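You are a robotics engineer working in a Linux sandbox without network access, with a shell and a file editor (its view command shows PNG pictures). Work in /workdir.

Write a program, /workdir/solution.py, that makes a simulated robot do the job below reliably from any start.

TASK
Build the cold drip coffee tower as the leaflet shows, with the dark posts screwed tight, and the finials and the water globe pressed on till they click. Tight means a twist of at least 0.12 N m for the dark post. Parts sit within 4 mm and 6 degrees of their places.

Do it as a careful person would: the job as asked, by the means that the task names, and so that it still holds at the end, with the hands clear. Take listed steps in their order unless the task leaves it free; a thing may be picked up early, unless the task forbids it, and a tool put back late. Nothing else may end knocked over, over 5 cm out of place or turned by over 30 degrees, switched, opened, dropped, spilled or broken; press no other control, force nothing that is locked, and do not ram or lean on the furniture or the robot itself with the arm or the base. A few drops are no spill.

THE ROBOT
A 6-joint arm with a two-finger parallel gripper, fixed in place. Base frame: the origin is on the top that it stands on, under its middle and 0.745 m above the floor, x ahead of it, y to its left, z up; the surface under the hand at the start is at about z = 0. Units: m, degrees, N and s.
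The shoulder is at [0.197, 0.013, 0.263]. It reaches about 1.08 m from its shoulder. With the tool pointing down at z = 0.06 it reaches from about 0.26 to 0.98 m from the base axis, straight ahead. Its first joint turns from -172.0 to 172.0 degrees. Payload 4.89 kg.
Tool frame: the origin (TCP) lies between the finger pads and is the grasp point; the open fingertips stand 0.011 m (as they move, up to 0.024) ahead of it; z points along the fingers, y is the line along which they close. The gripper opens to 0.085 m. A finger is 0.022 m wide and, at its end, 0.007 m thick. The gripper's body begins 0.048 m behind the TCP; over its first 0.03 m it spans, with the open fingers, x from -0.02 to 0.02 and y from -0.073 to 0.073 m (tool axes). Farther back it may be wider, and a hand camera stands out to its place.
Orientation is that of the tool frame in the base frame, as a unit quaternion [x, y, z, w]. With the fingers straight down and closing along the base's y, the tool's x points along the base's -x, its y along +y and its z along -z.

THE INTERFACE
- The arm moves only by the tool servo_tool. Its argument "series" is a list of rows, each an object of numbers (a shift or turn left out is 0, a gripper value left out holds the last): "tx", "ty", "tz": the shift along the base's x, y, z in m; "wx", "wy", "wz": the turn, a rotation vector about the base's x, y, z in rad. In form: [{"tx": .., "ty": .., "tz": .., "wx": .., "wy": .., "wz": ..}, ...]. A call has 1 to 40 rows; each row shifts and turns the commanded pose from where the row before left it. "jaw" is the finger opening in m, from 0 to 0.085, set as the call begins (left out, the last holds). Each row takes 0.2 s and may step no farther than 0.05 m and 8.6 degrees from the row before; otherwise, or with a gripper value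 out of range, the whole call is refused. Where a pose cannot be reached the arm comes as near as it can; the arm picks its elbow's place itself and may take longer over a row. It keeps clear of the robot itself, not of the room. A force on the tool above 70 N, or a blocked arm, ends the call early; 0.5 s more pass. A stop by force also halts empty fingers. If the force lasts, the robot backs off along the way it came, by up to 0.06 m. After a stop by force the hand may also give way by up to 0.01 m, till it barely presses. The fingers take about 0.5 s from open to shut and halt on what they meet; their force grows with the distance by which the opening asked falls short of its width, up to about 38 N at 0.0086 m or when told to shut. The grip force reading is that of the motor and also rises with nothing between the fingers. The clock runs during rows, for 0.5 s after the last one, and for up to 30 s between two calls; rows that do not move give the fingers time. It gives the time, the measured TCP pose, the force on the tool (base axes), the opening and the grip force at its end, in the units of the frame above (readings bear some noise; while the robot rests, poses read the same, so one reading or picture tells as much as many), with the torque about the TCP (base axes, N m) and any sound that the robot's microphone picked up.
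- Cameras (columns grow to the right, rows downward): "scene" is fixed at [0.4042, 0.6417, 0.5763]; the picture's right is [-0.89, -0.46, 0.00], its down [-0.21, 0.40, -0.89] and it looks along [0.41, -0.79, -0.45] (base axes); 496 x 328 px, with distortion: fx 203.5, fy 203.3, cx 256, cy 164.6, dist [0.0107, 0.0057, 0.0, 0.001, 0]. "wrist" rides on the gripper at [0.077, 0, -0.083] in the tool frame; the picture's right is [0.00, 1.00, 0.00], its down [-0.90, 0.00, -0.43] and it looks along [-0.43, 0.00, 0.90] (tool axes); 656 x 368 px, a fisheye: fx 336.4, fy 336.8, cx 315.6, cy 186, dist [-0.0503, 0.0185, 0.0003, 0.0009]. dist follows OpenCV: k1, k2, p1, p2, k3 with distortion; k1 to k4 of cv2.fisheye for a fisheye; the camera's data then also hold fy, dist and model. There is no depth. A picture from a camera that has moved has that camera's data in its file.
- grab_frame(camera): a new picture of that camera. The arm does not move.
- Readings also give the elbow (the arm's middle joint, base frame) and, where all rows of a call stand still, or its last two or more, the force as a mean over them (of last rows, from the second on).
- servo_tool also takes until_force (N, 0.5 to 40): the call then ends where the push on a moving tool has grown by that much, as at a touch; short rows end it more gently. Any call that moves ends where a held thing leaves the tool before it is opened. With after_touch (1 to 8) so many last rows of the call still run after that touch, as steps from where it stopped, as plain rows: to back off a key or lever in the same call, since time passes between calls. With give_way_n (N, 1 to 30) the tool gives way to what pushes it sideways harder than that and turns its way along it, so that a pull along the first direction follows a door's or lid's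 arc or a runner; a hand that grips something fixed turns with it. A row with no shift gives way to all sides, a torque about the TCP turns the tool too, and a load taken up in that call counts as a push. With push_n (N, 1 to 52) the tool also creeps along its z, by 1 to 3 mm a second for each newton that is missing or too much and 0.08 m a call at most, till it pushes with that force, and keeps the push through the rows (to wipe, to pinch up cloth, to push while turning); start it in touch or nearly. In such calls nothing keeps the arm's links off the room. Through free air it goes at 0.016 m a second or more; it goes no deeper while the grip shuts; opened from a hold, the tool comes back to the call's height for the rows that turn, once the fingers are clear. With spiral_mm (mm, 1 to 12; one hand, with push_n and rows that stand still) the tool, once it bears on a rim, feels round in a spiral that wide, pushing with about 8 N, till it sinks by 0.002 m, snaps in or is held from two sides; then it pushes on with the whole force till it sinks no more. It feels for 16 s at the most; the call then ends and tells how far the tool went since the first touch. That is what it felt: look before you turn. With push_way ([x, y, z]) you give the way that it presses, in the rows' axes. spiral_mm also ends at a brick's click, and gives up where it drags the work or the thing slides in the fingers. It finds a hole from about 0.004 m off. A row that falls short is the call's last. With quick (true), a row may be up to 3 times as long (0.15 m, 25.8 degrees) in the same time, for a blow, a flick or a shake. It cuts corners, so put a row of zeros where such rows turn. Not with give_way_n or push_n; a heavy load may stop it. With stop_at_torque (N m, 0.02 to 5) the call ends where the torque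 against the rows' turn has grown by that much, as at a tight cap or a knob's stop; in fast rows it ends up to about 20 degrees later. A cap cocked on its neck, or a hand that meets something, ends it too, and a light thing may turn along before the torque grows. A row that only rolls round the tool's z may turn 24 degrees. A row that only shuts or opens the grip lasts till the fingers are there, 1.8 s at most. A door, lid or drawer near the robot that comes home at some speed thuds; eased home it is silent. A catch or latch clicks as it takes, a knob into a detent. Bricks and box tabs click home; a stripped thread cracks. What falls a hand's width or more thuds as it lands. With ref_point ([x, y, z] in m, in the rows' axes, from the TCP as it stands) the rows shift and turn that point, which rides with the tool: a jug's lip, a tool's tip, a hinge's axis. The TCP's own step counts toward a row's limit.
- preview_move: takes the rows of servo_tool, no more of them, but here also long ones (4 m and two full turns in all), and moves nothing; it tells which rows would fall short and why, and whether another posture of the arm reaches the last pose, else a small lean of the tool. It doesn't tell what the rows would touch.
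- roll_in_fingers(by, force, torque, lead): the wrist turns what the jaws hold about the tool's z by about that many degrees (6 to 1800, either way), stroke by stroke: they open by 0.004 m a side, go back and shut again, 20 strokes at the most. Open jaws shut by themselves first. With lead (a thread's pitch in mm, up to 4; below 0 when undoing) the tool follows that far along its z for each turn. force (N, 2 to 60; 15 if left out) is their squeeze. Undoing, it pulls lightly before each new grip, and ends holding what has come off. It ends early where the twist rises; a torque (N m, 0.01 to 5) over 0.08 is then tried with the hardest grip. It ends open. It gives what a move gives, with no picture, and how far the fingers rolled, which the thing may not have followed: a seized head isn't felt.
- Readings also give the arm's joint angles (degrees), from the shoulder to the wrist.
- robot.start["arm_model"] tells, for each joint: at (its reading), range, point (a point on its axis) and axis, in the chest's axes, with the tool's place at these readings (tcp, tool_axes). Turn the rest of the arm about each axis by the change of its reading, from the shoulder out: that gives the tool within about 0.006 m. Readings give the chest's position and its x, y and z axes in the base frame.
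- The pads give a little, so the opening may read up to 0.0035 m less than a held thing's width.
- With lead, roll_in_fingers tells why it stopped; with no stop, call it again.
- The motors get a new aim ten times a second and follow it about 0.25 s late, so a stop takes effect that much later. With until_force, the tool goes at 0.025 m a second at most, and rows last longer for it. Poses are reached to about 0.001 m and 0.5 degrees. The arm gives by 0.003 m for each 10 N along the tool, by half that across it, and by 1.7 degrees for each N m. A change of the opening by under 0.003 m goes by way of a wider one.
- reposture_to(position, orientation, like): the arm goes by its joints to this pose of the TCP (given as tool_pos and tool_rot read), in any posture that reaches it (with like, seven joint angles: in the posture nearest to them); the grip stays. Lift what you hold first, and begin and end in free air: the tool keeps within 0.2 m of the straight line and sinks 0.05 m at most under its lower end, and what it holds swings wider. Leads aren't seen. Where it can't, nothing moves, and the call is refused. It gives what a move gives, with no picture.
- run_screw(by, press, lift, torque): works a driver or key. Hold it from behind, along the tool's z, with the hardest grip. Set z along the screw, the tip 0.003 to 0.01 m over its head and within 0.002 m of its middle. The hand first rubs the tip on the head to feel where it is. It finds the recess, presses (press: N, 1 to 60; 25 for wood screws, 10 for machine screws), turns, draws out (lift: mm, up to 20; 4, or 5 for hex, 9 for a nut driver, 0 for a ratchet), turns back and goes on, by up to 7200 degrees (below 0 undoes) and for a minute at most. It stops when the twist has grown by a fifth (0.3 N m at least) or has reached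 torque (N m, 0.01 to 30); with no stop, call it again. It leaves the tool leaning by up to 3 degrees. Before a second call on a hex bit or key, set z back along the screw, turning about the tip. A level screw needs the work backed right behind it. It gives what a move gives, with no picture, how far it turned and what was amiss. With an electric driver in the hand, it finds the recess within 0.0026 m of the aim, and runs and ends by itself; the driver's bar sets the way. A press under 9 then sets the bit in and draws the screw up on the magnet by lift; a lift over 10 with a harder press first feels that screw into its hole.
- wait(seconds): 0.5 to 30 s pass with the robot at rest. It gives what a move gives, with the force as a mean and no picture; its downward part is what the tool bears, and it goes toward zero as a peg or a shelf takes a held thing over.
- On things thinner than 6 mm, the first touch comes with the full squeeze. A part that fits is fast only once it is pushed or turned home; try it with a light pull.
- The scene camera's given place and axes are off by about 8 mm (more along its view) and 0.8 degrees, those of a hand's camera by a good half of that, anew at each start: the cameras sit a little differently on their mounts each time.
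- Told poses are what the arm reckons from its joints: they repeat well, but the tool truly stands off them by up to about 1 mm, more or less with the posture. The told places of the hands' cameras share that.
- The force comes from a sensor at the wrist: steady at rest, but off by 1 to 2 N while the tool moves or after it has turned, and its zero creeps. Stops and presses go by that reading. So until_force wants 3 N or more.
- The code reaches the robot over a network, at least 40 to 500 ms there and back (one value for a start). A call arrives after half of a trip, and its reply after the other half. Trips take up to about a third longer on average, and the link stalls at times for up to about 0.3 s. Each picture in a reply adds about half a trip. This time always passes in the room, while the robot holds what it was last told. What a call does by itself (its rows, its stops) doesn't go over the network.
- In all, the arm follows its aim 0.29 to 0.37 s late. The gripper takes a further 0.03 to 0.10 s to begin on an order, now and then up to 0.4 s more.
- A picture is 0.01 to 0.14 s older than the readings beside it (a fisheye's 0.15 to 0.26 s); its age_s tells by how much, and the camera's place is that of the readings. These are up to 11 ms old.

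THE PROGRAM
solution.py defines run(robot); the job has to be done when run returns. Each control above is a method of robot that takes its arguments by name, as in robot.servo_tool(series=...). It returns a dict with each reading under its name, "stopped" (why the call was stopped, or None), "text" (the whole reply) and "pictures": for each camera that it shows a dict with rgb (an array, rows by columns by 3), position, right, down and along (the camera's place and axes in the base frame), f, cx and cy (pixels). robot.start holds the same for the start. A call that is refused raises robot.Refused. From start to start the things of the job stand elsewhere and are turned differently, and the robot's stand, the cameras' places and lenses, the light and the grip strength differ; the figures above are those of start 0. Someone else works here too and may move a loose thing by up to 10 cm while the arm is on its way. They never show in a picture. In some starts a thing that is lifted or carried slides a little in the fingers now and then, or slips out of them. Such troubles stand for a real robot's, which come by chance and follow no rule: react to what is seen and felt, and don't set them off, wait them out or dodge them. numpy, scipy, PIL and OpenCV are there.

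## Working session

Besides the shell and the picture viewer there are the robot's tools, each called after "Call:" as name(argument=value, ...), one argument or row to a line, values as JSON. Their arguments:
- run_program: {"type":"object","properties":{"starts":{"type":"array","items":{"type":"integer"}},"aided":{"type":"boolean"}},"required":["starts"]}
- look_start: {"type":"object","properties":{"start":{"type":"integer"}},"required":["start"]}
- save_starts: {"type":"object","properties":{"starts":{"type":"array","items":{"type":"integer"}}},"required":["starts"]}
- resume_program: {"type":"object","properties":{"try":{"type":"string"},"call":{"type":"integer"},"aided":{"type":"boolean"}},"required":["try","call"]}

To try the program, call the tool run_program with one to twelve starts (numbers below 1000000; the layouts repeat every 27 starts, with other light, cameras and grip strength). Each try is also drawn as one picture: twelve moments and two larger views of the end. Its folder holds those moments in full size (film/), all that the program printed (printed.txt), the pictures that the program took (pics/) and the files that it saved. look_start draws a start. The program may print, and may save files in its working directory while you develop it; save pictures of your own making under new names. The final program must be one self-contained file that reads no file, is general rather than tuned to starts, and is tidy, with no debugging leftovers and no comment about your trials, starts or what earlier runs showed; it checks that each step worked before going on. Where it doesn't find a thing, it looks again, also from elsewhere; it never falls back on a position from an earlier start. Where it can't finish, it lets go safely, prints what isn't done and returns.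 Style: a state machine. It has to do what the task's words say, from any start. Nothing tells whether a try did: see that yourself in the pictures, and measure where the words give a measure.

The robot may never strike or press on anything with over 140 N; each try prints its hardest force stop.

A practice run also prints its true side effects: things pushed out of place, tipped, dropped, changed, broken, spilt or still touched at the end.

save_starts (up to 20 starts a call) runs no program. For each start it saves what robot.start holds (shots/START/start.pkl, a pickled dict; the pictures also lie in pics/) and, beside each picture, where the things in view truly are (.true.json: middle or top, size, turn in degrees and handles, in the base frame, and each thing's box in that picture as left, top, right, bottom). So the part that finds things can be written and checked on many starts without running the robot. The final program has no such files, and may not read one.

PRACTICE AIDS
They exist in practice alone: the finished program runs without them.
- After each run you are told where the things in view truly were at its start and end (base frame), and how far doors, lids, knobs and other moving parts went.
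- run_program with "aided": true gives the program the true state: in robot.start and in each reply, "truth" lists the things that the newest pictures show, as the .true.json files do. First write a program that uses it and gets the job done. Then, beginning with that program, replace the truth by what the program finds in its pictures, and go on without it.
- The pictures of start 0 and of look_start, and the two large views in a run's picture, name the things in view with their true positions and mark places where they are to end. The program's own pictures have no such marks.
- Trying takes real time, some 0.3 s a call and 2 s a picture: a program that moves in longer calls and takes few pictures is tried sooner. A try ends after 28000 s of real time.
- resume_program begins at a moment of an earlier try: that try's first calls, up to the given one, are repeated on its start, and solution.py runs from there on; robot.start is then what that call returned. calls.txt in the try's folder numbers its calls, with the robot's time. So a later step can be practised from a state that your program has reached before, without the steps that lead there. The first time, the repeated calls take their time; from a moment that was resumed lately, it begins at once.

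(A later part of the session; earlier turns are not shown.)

Call:
run_program(
  starts=[136,137,138,139,140,141,142,143,144,145,146,147],
)

```text
start 136: the program ran to its end; ended at 1147 s after 504 calls; force stops 0; side effects: none; picture: runs/035_start136/film.png
truly, at the start (base frame, m): tower base middle [0.605, -0.102, 0.018], turned 135.0 degrees; pale post middle [0.724, -0.379, 0.082], turned 135.0 degrees; pale post middle [0.682, -0.337, 0.082], turned 135.0 degrees; pale post middle [0.64, -0.294, 0.082], turned 135.0 degrees; coffee carafe middle [0.449, -0.013, 0.041], turned -127.0 degrees; wide ring plate middle [0.814, -0.148, 0.005], turned -43.0 degrees; grounds glass middle [0.473, -0.165, 0.035], turned -46.0 degrees; ceramic filter middle [0.432, 0.329, 0.025], turned 109.0 degrees; drip dish middle [0.521, 0.234, 0.009], turned -43.0 degrees; valve plate middle [0.995, -0.265, 0.005], turned -45.0 degrees; drip valve middle [0.856, -0.278, 0.026], turned 81.0 degrees; globe lid middle [0.39, 0.243, 0.016], turned 118.0 degrees; dark post middle [0.767, -0.337, 0.079], turned 135.0 degrees; dark post middle [0.725, -0.294, 0.079], turned 135.0 degrees; dark post middle [0.682, -0.252, 0.079], turned 135.0 degrees; brass finial middle [0.656, 0.106, 0.013], turned -176.0 degrees
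truly, at the end (base frame, m): tower base middle [0.605, -0.102, 0.018], turned 135.0 degrees; pale post middle [0.667, -0.118, 0.188], turned 160.0 degrees; pale post middle [0.559, -0.147, 0.188], turned -150.0 degrees; pale post middle [0.588, -0.04, 0.188], turned 100.0 degrees; coffee carafe middle [0.607, -0.102, 0.065], turned -122.0 degrees; wide ring plate middle [0.601, -0.086, 0.121], turned 15.0 degrees; grounds glass middle [0.605, -0.101, 0.153], turned -30.0 degrees; ceramic filter middle [0.605, -0.101, 0.155], turned 55.0 degrees; drip dish middle [0.605, -0.102, 0.19], turned -99.0 degrees; valve plate middle [0.621, -0.105, 0.235], turned -105.0 degrees; drip valve middle [0.605, -0.102, 0.236], turned 97.0 degrees; globe lid middle [0.604, -0.102, 0.338], turned 72.0 degrees; dark post middle [0.667, -0.119, 0.083], turned 81.0 degrees; brass finial middle [0.588, -0.04, 0.253], turned -62.0 degrees; dark post middle [0.56, -0.147, 0.083], turned 54.0 degrees; brass finial middle [0.559, -0.147, 0.253], turned -10.0 degrees
The tower is built.
real time 1146 cpu 47 calls 504 MB 391

start 137: the program ran to its end; ended at 1098 s after 530 calls; force stops 0; side effects: none; picture: runs/035_start137/film.png
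truly, at the start (base frame, m): tower base middle [0.684, -0.196, 0.018], turned -47.0 degrees; pale post middle [0.8, -0.503, 0.082], turned 130.0 degrees; pale post middle [0.761, -0.457, 0.082], turned 130.0 degrees; pale post middle [0.722, -0.411, 0.082], turned 130.0 degrees; coffee carafe middle [0.498, -0.137, 0.041], turned 137.0 degrees; wide ring plate middle [0.909, -0.161, 0.005], turned -39.0 degrees; grounds glass middle [0.602, -0.061, 0.035], turned 149.0 degrees; ceramic filter middle [0.441, 0.246, 0.025], turned 25.0 degrees; drip dish middle [0.491, -0.01, 0.009], turned -120.0 degrees; valve plate middle [0.985, -0.365, 0.005], turned 178.0 degrees; drip valve middle [0.689, 0.001, 0.026], turned -5.0 degrees; globe lid middle [0.41, 0.125, 0.016], turned -167.0 degrees; dark post middle [0.846, -0.464, 0.079], turned 130.0 degrees; brass finial middle [0.765, -0.01, 0.013], turned 15.0 degrees; dark post middle [0.807, -0.418, 0.079], turned 130.0 degrees; brass finial middle [0.569, 0.063, 0.013], turned 106.0 degrees
truly, at the end (base frame, m): tower base middle [0.684, -0.196, 0.018], turned -47.0 degrees; pale post middle [0.622, -0.176, 0.188], turned 150.0 degrees; pale post middle [0.73, -0.152, 0.188], turned -149.0 degrees; coffee carafe middle [0.683, -0.196, 0.065], turned 150.0 degrees; wide ring plate middle [0.695, -0.185, 0.121], turned -47.0 degrees; grounds glass middle [0.683, -0.196, 0.153], turned 142.0 degrees; ceramic filter middle [0.683, -0.196, 0.155], turned -132.0 degrees; drip dish middle [0.682, -0.196, 0.19], turned -129.0 degrees; valve plate middle [0.686, -0.212, 0.235], turned -167.0 degrees; drip valve middle [0.682, -0.196, 0.236], turned -12.0 degrees; globe lid middle [0.682, -0.196, 0.338], turned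 167.0 degrees; brass finial middle [0.698, -0.258, 0.253], turned 61.0 degrees; dark post middle [0.623, -0.177, 0.083], turned 109.0 degrees; brass finial middle [0.73, -0.152, 0.253], turned 87.0 degrees; dark post middle [0.731, -0.152, 0.083], turned 104.0 degrees; brass finial middle [0.622, -0.176, 0.253], turned 154.0 degrees
GRASP: the fingers met something on their way to the valve plate
The tower is built.
real time 1160 cpu 55 calls 530 MB 393

start 138: the simulator could not run this start; take another

start 139: the program ran to its end; ended at 1098 s after 509 calls; force stops 0; side effects: none; picture: runs/035_start139/film.png
truly, at the start (base frame, m): tower base middle [0.64, -0.196, 0.018], turned 120.0 degrees; pale post middle [0.802, -0.418, 0.082], turned 132.0 degrees; pale post middle [0.761, -0.373, 0.082], turned 132.0 degrees; pale post middle [0.721, -0.329, 0.082], turned 132.0 degrees; coffee carafe middle [0.479, -0.116, 0.041], turned 134.0 degrees; wide ring plate middle [0.917, -0.236, 0.005], turned -42.0 degrees; grounds glass middle [0.322, 0.101, 0.035], turned -104.0 degrees; ceramic filter middle [0.444, 0.175, 0.025], turned 22.0 degrees; drip dish middle [0.556, -0.044, 0.009], turned -79.0 degrees; valve plate middle [0.999, -0.386, 0.005], turned -144.0 degrees; drip valve middle [0.745, -0.031, 0.026], turned -161.0 degrees; globe lid middle [0.493, 0.077, 0.016], turned -104.0 degrees; dark post middle [0.846, -0.377, 0.079], turned 132.0 degrees; brass finial middle [0.604, 0.07, 0.013], turned 167.0 degrees; dark post middle [0.806, -0.333, 0.079], turned 132.0 degrees; brass finial middle [0.62, 0.028, 0.013], turned 177.0 degrees
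truly, at the end (base frame, m): tower base middle [0.64, -0.196, 0.018], turned 120.0 degrees; pale post middle [0.695, -0.227, 0.188], turned 138.0 degrees; pale post middle [0.64, -0.132, 0.188], turned 82.0 degrees; pale post middle [0.584, -0.227, 0.188], turned -177.0 degrees; coffee carafe middle [0.64, -0.196, 0.065], turned 134.0 degrees; wide ring plate middle [0.639, -0.179, 0.121], turned 0.0 degrees; grounds glass middle [0.639, -0.195, 0.153], turned -124.0 degrees; ceramic filter middle [0.639, -0.195, 0.155], turned -19.0 degrees; drip dish middle [0.639, -0.195, 0.19], turned -89.0 degrees; valve plate middle [0.639, -0.179, 0.235], turned 0.0 degrees; drip valve middle [0.638, -0.195, 0.236], turned 119.0 degrees; globe lid middle [0.638, -0.195, 0.338], turned -125.0 degrees; dark post middle [0.695, -0.228, 0.083], turned 89.0 degrees; brass finial middle [0.64, -0.132, 0.253], turned -153.0 degrees; dark post middle [0.584, -0.227, 0.083], turned 99.0 degrees; brass finial middle [0.584, -0.227, 0.253], turned 148.0 degrees
The tower is built.
real time 1181 cpu 50 calls 509 MB 393

start 140: the program ran to its end; ended at 1427 s after 600 calls; force stops 0; side effects: none; picture: runs/035_start140/film.png
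truly, at the start (base frame, m): tower base middle [0.653, -0.187, 0.018], turned 131.0 degrees; pale post middle [0.835, -0.484, 0.082], turned 127.0 degrees; pale post middle [0.799, -0.436, 0.082], turned 127.0 degrees; pale post middle [0.763, -0.389, 0.082], turned 127.0 degrees; coffee carafe middle [0.516, -0.06, 0.041], turned 116.0 degrees; wide ring plate middle [0.864, -0.233, 0.005], turned -44.0 degrees; grounds glass middle [0.503, 0.105, 0.035], turned 131.0 degrees; ceramic filter middle [0.727, -0.056, 0.025], turned -59.0 degrees; drip dish middle [0.594, 0.144, 0.009], turned 53.0 degrees; valve plate middle [0.972, -0.361, 0.005], turned 132.0 degrees; drip valve middle [0.988, -0.21, 0.026], turned 86.0 degrees; globe lid middle [0.597, 0.023, 0.016], turned -4.0 degrees; dark post middle [0.883, -0.448, 0.079], turned 127.0 degrees; brass finial middle [0.318, 0.117, 0.013], turned -57.0 degrees; dark post middle [0.847, -0.4, 0.079], turned 127.0 degrees; brass finial middle [0.488, 0.17, 0.013], turned 140.0 degrees
truly, at the end (base frame, m): tower base middle [0.653, -0.186, 0.018], turned 131.0 degrees; pale post middle [0.604, -0.227, 0.188], turned -153.0 degrees; pale post middle [0.64, -0.122, 0.188], turned 89.0 degrees; coffee carafe middle [0.652, -0.185, 0.065], turned 117.0 degrees; wide ring plate middle [0.649, -0.17, 0.121], turned 11.0 degrees; grounds glass middle [0.653, -0.186, 0.153], turned 114.0 degrees; ceramic filter middle [0.653, -0.186, 0.155], turned -70.0 degrees; drip dish middle [0.652, -0.186, 0.19], turned 24.0 degrees; valve plate middle [0.64, -0.195, 0.235], turned 131.0 degrees; drip valve middle [0.652, -0.185, 0.236], turned -1.0 degrees; globe lid middle [0.652, -0.185, 0.338], turned -23.0 degrees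; brass finial middle [0.713, -0.207, 0.253], turned 132.0 degrees; dark post middle [0.604, -0.228, 0.083], turned 97.0 degrees; brass finial middle [0.64, -0.122, 0.253], turned 114.0 degrees; dark post middle [0.64, -0.123, 0.083], turned 107.0 degrees; brass finial middle [0.604, -0.227, 0.253], turned 118.0 degrees
The tower is built.
real time 1473 cpu 51 calls 600 MB 391

start 141: the program ran to its end; ended at 1148 s after 512 calls; force stops 0; side effects: none; picture: runs/035_start141/film.png
truly, at the start (base frame, m): tower base middle [0.596, -0.201, 0.018], turned 48.0 degrees; pale post middle [0.75, -0.445, 0.082], turned 135.0 degrees; pale post middle [0.707, -0.403, 0.082], turned 135.0 degrees; pale post middle [0.665, -0.36, 0.082], turned 135.0 degrees; coffee carafe middle [0.409, -0.066, 0.041], turned 115.0 degrees; wide ring plate middle [0.853, -0.175, 0.005], turned 29.0 degrees; grounds glass middle [0.653, -0.035, 0.035], turned -47.0 degrees; ceramic filter middle [0.625, 0.068, 0.025], turned 73.0 degrees; drip dish middle [0.502, 0.038, 0.009], turned 165.0 degrees; valve plate middle [0.952, -0.338, 0.005], turned 59.0 degrees; drip valve middle [0.799, -0.314, 0.026], turned -132.0 degrees; globe lid middle [0.41, 0.212, 0.016], turned 149.0 degrees; dark post middle [0.792, -0.403, 0.079], turned 135.0 degrees; brass finial middle [0.472, 0.111, 0.013], turned 150.0 degrees; dark post middle [0.75, -0.36, 0.079], turned 135.0 degrees; brass finial middle [0.444, 0.139, 0.013], turned -145.0 degrees
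truly, at the end (base frame, m): tower base middle [0.596, -0.201, 0.018], turned 48.0 degrees; pale post middle [0.582, -0.263, 0.188], turned 72.0 degrees; pale post middle [0.548, -0.157, 0.188], turned 132.0 degrees; pale post middle [0.657, -0.181, 0.188], turned -166.0 degrees; coffee carafe middle [0.595, -0.201, 0.065], turned 103.0 degrees; wide ring plate middle [0.584, -0.19, 0.121], turned 48.0 degrees; grounds glass middle [0.596, -0.201, 0.153], turned -60.0 degrees; ceramic filter middle [0.596, -0.201, 0.155], turned 50.0 degrees; drip dish middle [0.596, -0.201, 0.19], turned 143.0 degrees; valve plate middle [0.583, -0.19, 0.235], turned 48.0 degrees; drip valve middle [0.595, -0.201, 0.236], turned 146.0 degrees; globe lid middle [0.594, -0.201, 0.338], turned 107.0 degrees; brass finial middle [0.582, -0.263, 0.253], turned 118.0 degrees; dark post middle [0.548, -0.158, 0.083], turned 109.0 degrees; brass finial middle [0.548, -0.157, 0.253], turned -139.0 degrees; dark post middle [0.656, -0.181, 0.083], turned 103.0 degrees
The tower is built.
real time 1160 cpu 47 calls 512 MB 361

start 142: the program ran to its end; ended at 1147 s after 550 calls; force stops 0; side effects: none; picture: runs/035_start142/film.png
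truly, at the start (base frame, m): tower base middle [0.535, -0.101, 0.018], turned 130.0 degrees; pale post middle [0.691, -0.328, 0.082], turned 140.0 degrees; pale post middle [0.645, -0.29, 0.082], turned 140.0 degrees; pale post middle [0.599, -0.251, 0.082], turned 140.0 degrees; coffee carafe middle [0.389, 0.039, 0.041], turned -42.0 degrees; wide ring plate middle [0.773, -0.175, 0.005], turned 131.0 degrees; grounds glass middle [0.446, 0.324, 0.035], turned 8.0 degrees; ceramic filter middle [0.537, 0.233, 0.025], turned 173.0 degrees; drip dish middle [0.5, 0.116, 0.009], turned -131.0 degrees; valve plate middle [0.873, -0.364, 0.005], turned -29.0 degrees; drip valve middle [0.577, 0.134, 0.026], turned -138.0 degrees; globe lid middle [0.382, 0.254, 0.016], turned -103.0 degrees; dark post middle [0.73, -0.283, 0.079], turned 140.0 degrees; brass finial middle [0.462, 0.167, 0.013], turned 46.0 degrees; dark post middle [0.684, -0.244, 0.079], turned 140.0 degrees; brass finial middle [0.681, 0.114, 0.013], turned -179.0 degrees
truly, at the end (base frame, m): tower base middle [0.532, -0.101, 0.018], turned 129.0 degrees; pale post middle [0.593, -0.124, 0.188], turned 155.0 degrees; pale post middle [0.482, -0.142, 0.188], turned -142.0 degrees; pale post middle [0.522, -0.038, 0.188], turned 88.0 degrees; coffee carafe middle [0.531, -0.101, 0.065], turned -43.0 degrees; wide ring plate middle [0.519, -0.112, 0.121], turned 129.0 degrees; grounds glass middle [0.531, -0.102, 0.153], turned -42.0 degrees; ceramic filter middle [0.53, -0.102, 0.155], turned 133.0 degrees; drip dish middle [0.53, -0.102, 0.19], turned -141.0 degrees; valve plate middle [0.529, -0.086, 0.235], turned 9.0 degrees; drip valve middle [0.531, -0.102, 0.236], turned 141.0 degrees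; globe lid middle [0.531, -0.102, 0.338], turned -153.0 degrees; dark post middle [0.592, -0.124, 0.083], turned 79.0 degrees; brass finial middle [0.522, -0.038, 0.253], turned 25.0 degrees; dark post middle [0.483, -0.142, 0.083], turned 93.0 degrees; brass finial middle [0.482, -0.142, 0.253], turned 125.0 degrees
GRASP: the fingers met something on their way to the valve plate
The finial does not go in
The tower is built.
real time 1217 cpu 53 calls 550 MB 393

start 143: the program ran to its end; ended at 1255 s after 511 calls; force stops 0; side effects: none; picture: runs/035_start143/film.png
truly, at the start (base frame, m): tower base middle [0.665, -0.164, 0.018], turned -135.0 degrees; pale post middle [0.825, -0.434, 0.082], turned 145.0 degrees; pale post middle [0.776, -0.399, 0.082], turned 145.0 degrees; pale post middle [0.727, -0.365, 0.082], turned 145.0 degrees; coffee carafe middle [0.301, -0.157, 0.041], turned -38.0 degrees; wide ring plate middle [0.874, -0.216, 0.005], turned -53.0 degrees; grounds glass middle [0.455, 0.165, 0.035], turned -160.0 degrees; ceramic filter middle [0.723, -0.038, 0.025], turned -41.0 degrees; drip dish middle [0.573, 0.101, 0.009], turned 161.0 degrees; valve plate middle [1.031, -0.329, 0.005], turned 122.0 degrees; drip valve middle [0.623, -0.309, 0.026], turned 28.0 degrees; globe lid middle [0.525, -0.074, 0.016], turned 149.0 degrees; dark post middle [0.86, -0.385, 0.079], turned 145.0 degrees; brass finial middle [0.777, 0.002, 0.013], turned 160.0 degrees; dark post middle [0.811, -0.35, 0.079], turned 145.0 degrees; brass finial middle [0.443, -0.123, 0.013], turned -20.0 degrees
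truly, at the end (base frame, m): tower base middle [0.659, -0.162, 0.018], turned -142.0 degrees; pale post middle [0.699, -0.213, 0.188], turned 133.0 degrees; pale post middle [0.596, -0.171, 0.188], turned -167.0 degrees; pale post middle [0.684, -0.103, 0.188], turned -107.0 degrees; coffee carafe middle [0.66, -0.162, 0.065], turned -41.0 degrees; wide ring plate middle [0.666, -0.147, 0.121], turned -23.0 degrees; grounds glass middle [0.66, -0.162, 0.153], turned 167.0 degrees; ceramic filter middle [0.659, -0.162, 0.155], turned 27.0 degrees; drip dish middle [0.66, -0.162, 0.19], turned 129.0 degrees; valve plate middle [0.644, -0.164, 0.235], turned 98.0 degrees; drip valve middle [0.659, -0.162, 0.236], turned -15.0 degrees; globe lid middle [0.659, -0.162, 0.338], turned 147.0 degrees; brass finial middle [0.699, -0.213, 0.253], turned 167.0 degrees; dark post middle [0.596, -0.171, 0.083], turned 107.0 degrees; brass finial middle [0.684, -0.103, 0.253], turned -2.0 degrees; dark post middle [0.684, -0.103, 0.083], turned 107.0 degrees
The tower is built.
real time 1260 cpu 48 calls 511 MB 390

start 144: the program ran to its end; ended at 1201 s after 526 calls; force stops 0; side effects: none; picture: runs/035_start144/film.png
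truly, at the start (base frame, m): tower base middle [0.69, -0.171, 0.018], turned 133.0 degrees; pale post middle [0.771, -0.474, 0.082], turned 134.0 degrees; pale post middle [0.729, -0.431, 0.082], turned 134.0 degrees; pale post middle [0.687, -0.389, 0.082], turned 134.0 degrees; coffee carafe middle [0.518, -0.081, 0.041], turned 84.0 degrees; wide ring plate middle [0.882, -0.233, 0.005], turned -40.0 degrees; grounds glass middle [0.448, 0.258, 0.035], turned -176.0 degrees; ceramic filter middle [0.605, 0.037, 0.025], turned -117.0 degrees; drip dish middle [0.572, 0.126, 0.009], turned 62.0 degrees; valve plate middle [1.001, -0.362, 0.005], turned -141.0 degrees; drip valve middle [0.98, -0.187, 0.026], turned -6.0 degrees; globe lid middle [0.479, 0.077, 0.016], turned -57.0 degrees; dark post middle [0.814, -0.432, 0.079], turned 134.0 degrees; brass finial middle [0.641, -0.031, 0.013], turned 179.0 degrees; dark post middle [0.772, -0.389, 0.079], turned 134.0 degrees; brass finial middle [0.465, 0.005, 0.013], turned -172.0 degrees
truly, at the end (base frame, m): tower base middle [0.688, -0.171, 0.018], turned 133.0 degrees; pale post middle [0.641, -0.215, 0.188], turned -143.0 degrees; pale post middle [0.674, -0.109, 0.188], turned 95.0 degrees; coffee carafe middle [0.687, -0.172, 0.065], turned 96.0 degrees; wide ring plate middle [0.684, -0.156, 0.121], turned 13.0 degrees; grounds glass middle [0.687, -0.171, 0.153], turned -173.0 degrees; ceramic filter middle [0.687, -0.171, 0.155], turned -135.0 degrees; drip dish middle [0.687, -0.172, 0.19], turned 35.0 degrees; valve plate middle [0.703, -0.176, 0.235], turned -107.0 degrees; drip valve middle [0.687, -0.171, 0.236], turned -125.0 degrees; globe lid middle [0.686, -0.172, 0.338], turned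 -74.0 degrees; brass finial middle [0.641, -0.215, 0.253], turned 163.0 degrees; dark post middle [0.641, -0.215, 0.083], turned 97.0 degrees; brass finial middle [0.674, -0.109, 0.253], turned -174.0 degrees; dark post middle [0.675, -0.109, 0.083], turned 109.0 degrees; brass finial middle [0.749, -0.191, 0.253], turned 175.0 degrees
APPROACH: the valve plate is not seen as it was
The tower is built.
real time 1248 cpu 56 calls 526 MB 393

start 145: the program ran to its end; ended at 1103 s after 497 calls; force stops 0; side effects: none; picture: runs/035_start145/film.png
truly, at the start (base frame, m): tower base middle [0.609, -0.118, 0.018], turned 136.0 degrees; pale post middle [0.772, -0.467, 0.082], turned 129.0 degrees; pale post middle [0.735, -0.42, 0.082], turned 129.0 degrees; pale post middle [0.697, -0.373, 0.082], turned 129.0 degrees; coffee carafe middle [0.45, -0.035, 0.041], turned 45.0 degrees; wide ring plate middle [0.834, -0.15, 0.005], turned -48.0 degrees; grounds glass middle [0.464, 0.177, 0.035], turned -16.0 degrees; ceramic filter middle [0.615, 0.083, 0.025], turned 68.0 degrees; drip dish middle [0.532, 0.12, 0.009], turned 146.0 degrees; valve plate middle [1.005, -0.299, 0.005], turned -64.0 degrees; drip valve middle [0.705, -0.034, 0.026], turned 138.0 degrees; globe lid middle [0.356, 0.134, 0.016], turned 166.0 degrees; dark post middle [0.819, -0.429, 0.079], turned 129.0 degrees; brass finial middle [0.482, 0.307, 0.013], turned 134.0 degrees; dark post middle [0.782, -0.383, 0.079], turned 129.0 degrees; brass finial middle [0.35, 0.232, 0.013], turned -70.0 degrees
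truly, at the end (base frame, m): tower base middle [0.607, -0.118, 0.018], turned 136.0 degrees; pale post middle [0.669, -0.134, 0.188], turned 154.0 degrees; pale post middle [0.562, -0.164, 0.188], turned -145.0 degrees; pale post middle [0.589, -0.056, 0.188], turned 94.0 degrees; coffee carafe middle [0.607, -0.117, 0.065], turned 1.0 degrees; wide ring plate middle [0.602, -0.102, 0.121], turned 16.0 degrees; grounds glass middle [0.606, -0.118, 0.153], turned -51.0 degrees; ceramic filter middle [0.605, -0.118, 0.155], turned 55.0 degrees; drip dish middle [0.606, -0.118, 0.19], turned 121.0 degrees; valve plate middle [0.602, -0.102, 0.235], turned 16.0 degrees; drip valve middle [0.606, -0.118, 0.236], turned 133.0 degrees; globe lid middle [0.605, -0.118, 0.338], turned 142.0 degrees; dark post middle [0.669, -0.134, 0.083], turned 84.0 degrees; brass finial middle [0.589, -0.056, 0.253], turned 85.0 degrees; dark post middle [0.562, -0.164, 0.083], turned 105.0 degrees; brass finial middle [0.562, -0.164, 0.253], turned 125.0 degrees
GRASP: the fingers met something on their way to the valve plate
The tower is built.
real time 1167 cpu 51 calls 497 MB 398

start 146: the program ran to its end; ended at 1299 s after 543 calls; force stops 0; side effects: none; picture: runs/035_start146/film.png
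truly, at the start (base frame, m): tower base middle [0.675, -0.177, 0.018], turned 134.0 degrees; pale post middle [0.765, -0.416, 0.082], turned 120.0 degrees; pale post middle [0.735, -0.364, 0.082], turned 120.0 degrees; coffee carafe middle [0.369, -0.035, 0.041], turned 69.0 degrees; wide ring plate middle [0.869, -0.248, 0.005], turned -47.0 degrees; grounds glass middle [0.711, -0.012, 0.035], turned -48.0 degrees; ceramic filter middle [0.532, -0.227, 0.025], turned 65.0 degrees; drip dish middle [0.617, 0.042, 0.009], turned -44.0 degrees; valve plate middle [1.033, -0.342, 0.005], turned 12.0 degrees; drip valve middle [0.501, -0.107, 0.026], turned -116.0 degrees; globe lid middle [0.552, 0.143, 0.016], turned 70.0 degrees; dark post middle [0.847, -0.438, 0.079], turned 120.0 degrees; brass finial middle [0.606, -0.035, 0.013], turned -42.0 degrees; dark post middle [0.817, -0.386, 0.079], turned 120.0 degrees; brass finial middle [0.466, 0.138, 0.013], turned -63.0 degrees; dark post middle [0.787, -0.334, 0.079], turned 120.0 degrees
truly, at the end (base frame, m): tower base middle [0.669, -0.178, 0.018], turned 127.0 degrees; pale post middle [0.618, -0.216, 0.188], turned -161.0 degrees; pale post middle [0.66, -0.114, 0.188], turned 77.0 degrees; coffee carafe middle [0.669, -0.178, 0.065], turned 79.0 degrees; wide ring plate middle [0.684, -0.184, 0.121], turned -113.0 degrees; grounds glass middle [0.67, -0.177, 0.153], turned -69.0 degrees; ceramic filter middle [0.671, -0.177, 0.155], turned 33.0 degrees; drip dish middle [0.67, -0.177, 0.19], turned -116.0 degrees; valve plate middle [0.684, -0.184, 0.235], turned -113.0 degrees; drip valve middle [0.669, -0.177, 0.236], turned -109.0 degrees; globe lid middle [0.669, -0.176, 0.338], turned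 37.0 degrees; brass finial middle [0.728, -0.202, 0.253], turned -15.0 degrees; dark post middle [0.618, -0.216, 0.083], turned 104.0 degrees; brass finial middle [0.66, -0.114, 0.253], turned -36.0 degrees; dark post middle [0.661, -0.114, 0.083], turned 98.0 degrees; brass finial middle [0.618, -0.216, 0.253], turned 118.0 degrees
The tower is built.
real time 1271 cpu 50 calls 543 MB 393

start 147: the program ran to its end; ended at 1128 s after 542 calls; force stops 0; side effects: none; picture: runs/035_start147/film.png
truly, at the start (base frame, m): tower base middle [0.573, -0.201, 0.018], turned 136.0 degrees; pale post middle [0.675, -0.519, 0.082], turned 132.0 degrees; pale post middle [0.635, -0.474, 0.082], turned 132.0 degrees; pale post middle [0.595, -0.429, 0.082], turned 132.0 degrees; coffee carafe middle [0.399, -0.129, 0.041], turned -145.0 degrees; wide ring plate middle [0.755, -0.332, 0.005], turned -46.0 degrees; grounds glass middle [0.492, -0.042, 0.035], turned 53.0 degrees; ceramic filter middle [0.575, 0.013, 0.025], turned -112.0 degrees; drip dish middle [0.634, -0.052, 0.009], turned -144.0 degrees; valve plate middle [0.873, -0.421, 0.005], turned 45.0 degrees; drip valve middle [0.919, -0.307, 0.026], turned -169.0 degrees; globe lid middle [0.487, 0.063, 0.016], turned 56.0 degrees; dark post middle [0.72, -0.479, 0.079], turned 132.0 degrees; brass finial middle [0.452, 0.175, 0.013], turned 43.0 degrees; dark post middle [0.68, -0.434, 0.079], turned 132.0 degrees; brass finial middle [0.308, -0.097, 0.013], turned 99.0 degrees
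truly, at the end (base frame, m): tower base middle [0.572, -0.202, 0.018], turned 135.0 degrees; pale post middle [0.634, -0.218, 0.188], turned 178.0 degrees; pale post middle [0.527, -0.247, 0.188], turned 48.0 degrees; pale post middle [0.555, -0.14, 0.188], turned 119.0 degrees; coffee carafe middle [0.572, -0.202, 0.065], turned 169.0 degrees; wide ring plate middle [0.568, -0.187, 0.121], turned 16.0 degrees; grounds glass middle [0.572, -0.202, 0.153], turned 38.0 degrees; ceramic filter middle [0.572, -0.203, 0.155], turned -135.0 degrees; drip dish middle [0.572, -0.203, 0.19], turned -117.0 degrees; valve plate middle [0.568, -0.186, 0.235], turned 15.0 degrees; drip valve middle [0.572, -0.202, 0.236], turned 147.0 degrees; globe lid middle [0.573, -0.202, 0.338], turned 32.0 degrees; dark post middle [0.634, -0.218, 0.083], turned -122.0 degrees; brass finial middle [0.555, -0.14, 0.253], turned -4.0 degrees; dark post middle [0.527, -0.247, 0.083], turned 87.0 degrees; brass finial middle [0.527, -0.247, 0.253], turned 107.0 degrees
APPROACH: the carafe is not seen as it was
The tower is built.
real time 1207 cpu 62 calls 542 MB 401
```

```bash
cd /workdir; python sm.py 035 | cut -c1-300
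```

```text
##### runs/035_start136
found 18 of 18 [] [] mount [-2.2 -2.1 -0.5] [0.1 0.0 0.4] | shift valve plate | 1 dark post:2 pecks | 
  2 dark post SLID v25 match 0.79 -> 0.85 [-0.0 0.0 2.2] lean 0.0 | 
  11 valve plate SLID v61 match 0.21 -> 0.91 [1.0 0.4 -0.6] lean 0.0 | 
  17 lid >> The tower is built. | 
  17 lid >> real time 1146 cpu 47 calls 504 MB 391
##### runs/035_start137
found 18 of 18 [] [] mount [1.6 -0.1 0.9] [-0.5 -0.2 0.5] | shift valve plate | 
  0 valve plate >> GRASP: the fingers met something on their way to the valve plate | found 18 of 18 [] [] mount [1.6 -0.1 0.9] [-0.5 -0.2 0.5] | shift dark post | 10 pale post:2 pecks | 
  17 lid >> The tower is built. | 
  17 lid >> real time 1160 cpu 55 calls 530 MB 393
##### runs/035_start139
found 18 of 18 [('dark post', 0.9)] [] mount [-0.1 11.0 -7.6] [4.3 -0.2 2.5] | 
  0 dark post SLID v13 match 0.64 -> 0.76 [0.0 -0.0 1.8] lean 0.0 | shift valve plate | 
  17 lid >> The tower is built. | 
  17 lid >> real time 1181 cpu 50 calls 509 MB 393
  low: v57 dark post 0.44
##### runs/035_start140
found 18 of 18 [] [] mount [-4.4 0.5 10.8] [-0.3 0.3 0.7] | shift valve plate | 
  0 dark post SLID v17 match 0.66 -> 0.70 [0.0 -0.0 1.8] lean 0.0 | 0 dark post:3 pecks | 
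  1 dark post SLID v21 match 0.50 -> 0.61 [0.0 -0.0 3.6] lean 0.0 | 1 dark post:4 pecks | shift dark post | 
  10 pale post SLID v61 match 0.65 -> 0.84 [1.1 0.0 7.8] lean 0.0 | 
  12 finial SLID v69 match -0.01 -> 0.67 [-0.0 -0.0 6.1] lean 0.0 | 
  15 valve SLID v82 match 0.19 -> 0.68 [1.0 -0.0 3.6] lean 0.0 | 15 valve:8 pecks | 
  16 globe SLID v86 match 0.31 -> 0.61 [-0.4 -0.0 2.8] lean 0.0 | 16 globe:2 pecks | 
  17 lid >> The tower is built. | 
  17 lid >> real time 1473 cpu 51 calls 600 MB 391
  low: v18 dark post 0.44, v22 dark post 0.41, v51 pale post 0.43
##### runs/035_start141
found 18 of 18 [] [] mount [6.8 -2.7 -5.0] [0.1 0.2 0.3] | shift valve plate | 0 dark post:3 pecks | 
  6 filter SLID v41 match 0.76 -> 0.76 [0.0 0.0 2.1] lean 0.0 | 
  17 lid >> The tower is built. | 
  17 lid >> real time 1160 cpu 47 calls 512 MB 361
  low: v47 pale post 0.37, v57 dark post 0.40
##### runs/035_start142
found 18 of 18 [] [] mount [3.0 4.3 0.5] [-0.5 -0.0 0.7] | 0 dark post:2 pecks | 
  11 valve plate >> GRASP: the fingers met something on their way to the valve plate | found 7 of 7 [] [] mount [3.0 4.3 0.5] [-0.5 -0.0 0.7] | 
  14 finial SLID v75 match 0.55 -> 0.56 [-3.6 -0.0 12.5] lean 0.0 | 14 finial:3 pecks | 
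  14 finial >> The finial does not go in | 
  14 finial SLID v78 match 0.31 -> 0.52 [-4.5 -0.0 -5.9] lean 6.8 | 
  17 lid >> The tower is built. | 
  17 lid >> real time 1217 cpu 53 calls 550 MB 393
  low: v43 pale post 0.44, v45 dark post 0.42
##### runs/035_start143
found 18 of 18 [] [] mount [5.0 1.4 8.7] [-0.0 0.0 0.3] | shift valve plate skew | 
  0 valve plate SLID v13 match 0.33 -> 0.85 [0.5 2.1 0.5] lean 0.0 | 1 dark post:3 pecks | 
  6 filter SLID v41 match 0.68 -> 0.72 [-0.0 -0.0 2.2] lean 0.0 | 
  17 lid >> The tower is built. | 
  17 lid >> real time 1260 cpu 48 calls 511 MB 390
  low: v12 valve plate 0.38, v22 dark post 0.43, v57 dark post 0.39
##### runs/035_start144
found 18 of 18 [('dark post', 0.9), ('dark post', 0.87)] [] mount [-0.1 -2.3 5.8] [-0.4 -0.2 0.4] | shift valve plate | 
  0 valve plate >> APPROACH: the valve plate is not seen as it was | found 18 of 18 [('dark post', 0.9), ('dark post', 0.87)] [] mount [-0.1 -2.3 5.8] [-0.4 -0.2 0.4] | shift valve plate | 
  17 lid >> The tower is built. | 
  17 lid >> real time 1248 cpu 56 calls 526 MB 393
  low: v11 valve plate 0.01, v11 valve plate 0.10, v57 pale post 0.44
##### runs/035_start145
found 18 of 18 [] [] mount [-1.3 -7.0 -8.4] [-0.5 -0.2 0.5] | shift valve plate | 
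  0 valve plate >> GRASP: the fingers met something on their way to the valve plate | found 18 of 18 [] [] mount [-1.3 -7.0 -8.4] [-0.5 -0.2 0.5] | 
  6 filter SLID v43 match 0.78 -> 0.80 [0.0 0.0 2.2] lean 0.0 | 
  17 lid >> The tower is built. | 
  17 lid >> real time 1167 cpu 51 calls 497 MB 398
##### runs/035_start146
found 18 of 18 [] [] mount [-2.4 5.8 -6.9] [0.2 0.1 0.4] | shift valve plate skew | 
  0 valve plate SLID v13 match 0.46 -> 0.60 [1.4 -6.4 -1.8] lean 0.0 | 1 dark post:2 pecks | shift dark post | 10 pale post:5 pecks | 
  17 lid >> The tower is built. | 
  17 lid >> real time 1271 cpu 50 calls 543 MB 393
  low: v12 valve plate 0.35, v12 valve plate 0.31, v12 valve plate 0.41, v12 valve plate 0.38, v61 dark post 0.09, v77 pale post 0.42
##### runs/035_start147
found 18 of 18 [('dark post', 0.9)] [] mount [0.2 -1.6 10.8] [-0.2 0.4 0.7] | shift valve plate | 
  3 carafe >> APPROACH: the carafe is not seen as it was | found 15 of 15 [] [('carafe', '[0.464 -0.120 0.041]', 0, 0, 1.01)] mount [0.2 -1.6 10.8] [-0.2 0.4 0.7] | found 15 of 15 [] [('carafe', '[0.464 -0.120 0.041]', 0, 0, 1.07)] mount [0.2 -1.6 10.8] [-0.2 0.4 0.7] | 
  9 pale post SLID v63 match 0.77 -> 0.82 [-0.0 0.0 1.8] lean 0.0 | 10 pale post:3 pecks | 
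  17 lid >> The tower is built. | 
  17 lid >> real time 1207 cpu 62 calls 542 MB 401
  low: v27 carafe -0.05, v27 carafe 0.08, v58 pale post 0.43, v67 dark post 0.31, v83 pale post 0.31
```

```bash
cd /workdir && for s in 137 142 145; do echo "--- $s"; grep -B6 -A14 "fingers met something" runs/035_start$s/log.txt | cut -c1-190; done
```

```text
--- 137
   found 18 of 18 [] [] mount [1.6 -0.1 0.9] [-0.5 -0.2 0.5]
   INSPECT call 30 t 39.8
== step 0 valve plate [0.986 -0.349 0.000] tilt 6 skew 0 spot [0.555 0.160 0.000] lean 0  call 30 t 39.8
    fit v11 valve plate x1 dof3 score 0.89 n244 d[-0.7 0.4 0.0] r[0.0 0.0 -0.2] 
    fit v11 valve plate x1 dof3 score 0.89 n244 d[-0.7 0.4 0.0] r[0.0 0.0 -0.2] 
    feel 6 from [-0.2 -0.4 38.8] to [-0.2 -0.2 5.3] F [0.0, 0.4, 0.3] w 0.0481
GRASP: the fingers met something on their way to the valve plate
   RECOVER call 38 t 73.2
   SURVEY call 39 t 74.8
    fit v12 base x2 dof3 score 0.79 n2929 d[-0.1 0.0 0.0] r[0.0 0.0 -0.2] 
   found 18 of 18 [] [] mount [1.6 -0.1 0.9] [-0.5 -0.2 0.5]
   INSPECT call 55 t 97.4
== step 0 dark post [0.769 -0.372 0.020] tilt -0 skew 0   call 55 t 97.4
    fit v17 dark post x1 dof2 score 0.79 n208 d[-0.3 0.4 0.0] r[0.0 0.0 0.0] 
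    fit v17 dark post x1 dof2 score 0.79 n208 d[-0.3 0.4 0.0] r[0.0 0.0 0.0] 
    feel 6 from [0.1 1.3 63.6] to [0.7 0.7 0.0] F [-0.1, 0.2, -0.5] w 0.0439
    fit v18 dark post x1 dof3 score 0.81 n147 d[-0.5 1.1 0.0] r[0.0 0.0 0.0] 
    gripped 0.0224 35.1 load [0.2 1.0 88.0]
   AIM call 67 t 122.7
    held v19 match 0.75 -> 0.75 [0.0 0.0 0.0] lean 0.0 
    fit v19 base x2 dof3 score 0.92 n495 d[-0.2 0.1 0.0] r[0.0 0.0 -0.2] 
--- 142
    fit v54 base x11 dof3 score 0.69 n745 d[-0.2 -0.0 0.0] r[0.0 0.0 0.0] 
    fit v54 pale post x1 dof3 score 0.88 n207 d[-0.7 -0.0 0.5] r[0.0 0.0 0.0] 
== step 11 valve plate [0.865 -0.378 0.000] tilt -0 skew 0   call 295 t 770.0
    fit v55 valve plate x1 dof3 score 0.94 n395 d[0.0 0.1 0.0] r[0.0 0.0 0.0] 
    fit v55 valve plate x1 dof3 score 0.94 n395 d[0.0 0.1 0.0] r[0.0 0.0 0.0] 
    feel 6 from [-0.2 -0.2 37.5] to [0.4 0.7 3.0] F [-0.7, 2.0, 5.2] w 0.0797
GRASP: the fingers met something on their way to the valve plate
   RECOVER call 302 t 782.0
   SURVEY call 303 t 783.5
    fit v56 base x11 dof3 score 0.71 n5333 d[0.1 0.2 0.0] r[0.0 0.0 0.1] 
   found 7 of 7 [] [] mount [3.0 4.3 0.5] [-0.5 -0.0 0.7]
   INSPECT call 321 t 806.2
== step 11 valve plate [0.880 -0.320 0.000] tilt -0 skew 0   call 321 t 806.2
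    fit v61 valve plate x1 dof3 score 0.94 n395 d[0.0 0.1 0.0] r[0.0 0.0 0.0] 
    fit v61 valve plate x1 dof3 score 0.94 n395 d[0.0 0.1 0.0] r[0.0 0.0 0.0] 
    feel 6 from [-0.1 0.1 38.0] to [-0.3 0.2 -0.6] F [0.0, 0.2, -0.4] w 0.0792
    fit v62 valve plate x1 dof3 score 0.92 n348 d[0.2 -0.0 0.0] r[0.0 0.0 0.0] 
    gripped 0.068 27.7 load [8.4 0.3 18.3]
   AIM call 335 t 832.9
    held v63 match 0.87 -> 0.87 [0.0 0.0 0.0] lean 0.0 
    fit v63 base x11 dof3 score 0.72 n727 d[-0.2 0.3 0.0] r[0.0 0.0 0.1] 
--- 145
   found 18 of 18 [] [] mount [-1.3 -7.0 -8.4] [-0.5 -0.2 0.5]
   INSPECT call 30 t 42.3
== step 0 valve plate [0.990 -0.308 0.000] tilt 6 skew 0 spot [0.855 -0.305 0.000] lean 0  call 30 t 42.3
    fit v11 valve plate x1 dof3 score 0.90 n235 d[-0.4 -0.3 0.0] r[0.0 0.0 -0.2] 
    fit v11 valve plate x1 dof3 score 0.90 n235 d[-0.4 -0.3 0.0] r[0.0 0.0 -0.2] 
    feel 6 from [0.6 -0.2 37.7] to [0.8 -0.4 4.2] F [-0.6, 0.0, 0.7] w 0.0484
GRASP: the fingers met something on their way to the valve plate
   RECOVER call 38 t 76.3
   SURVEY call 39 t 77.9
    fit v12 base x2 dof3 score 0.78 n3088 d[0.1 0.0 0.0] r[0.0 0.0 0.2] 
   found 18 of 18 [] [] mount [-1.3 -7.0 -8.4] [-0.5 -0.2 0.5]
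   INSPECT call 55 t 101.0
== step 0 dark post [0.743 -0.337 0.020] tilt -0 skew 0   call 55 t 101.0
    fit v17 dark post x1 dof2 score 0.82 n210 d[-0.6 -0.1 0.0] r[0.0 0.0 0.0] 
    fit v17 dark post x1 dof2 score 0.82 n210 d[-0.6 -0.1 0.0] r[0.0 0.0 0.0] 
    feel 6 from [-0.0 0.2 64.5] to [0.2 0.4 0.6] F [0.0, -0.1, 0.2] w 0.0444
    fit v18 dark post x1 dof3 score 0.87 n141 d[-0.4 0.3 0.0] r[-0.0 0.1 0.0] 
    gripped 0.0224 29.6 load [-0.1 0.6 88.6]
   AIM call 67 t 127.2
    held v19 match 0.81 -> 0.81 [-0.0 0.0 0.0] lean 0.0 
    fit v19 base x2 dof3 score 0.90 n372 d[0.4 0.2 0.0] r[0.0 0.0 -0.2] 
```

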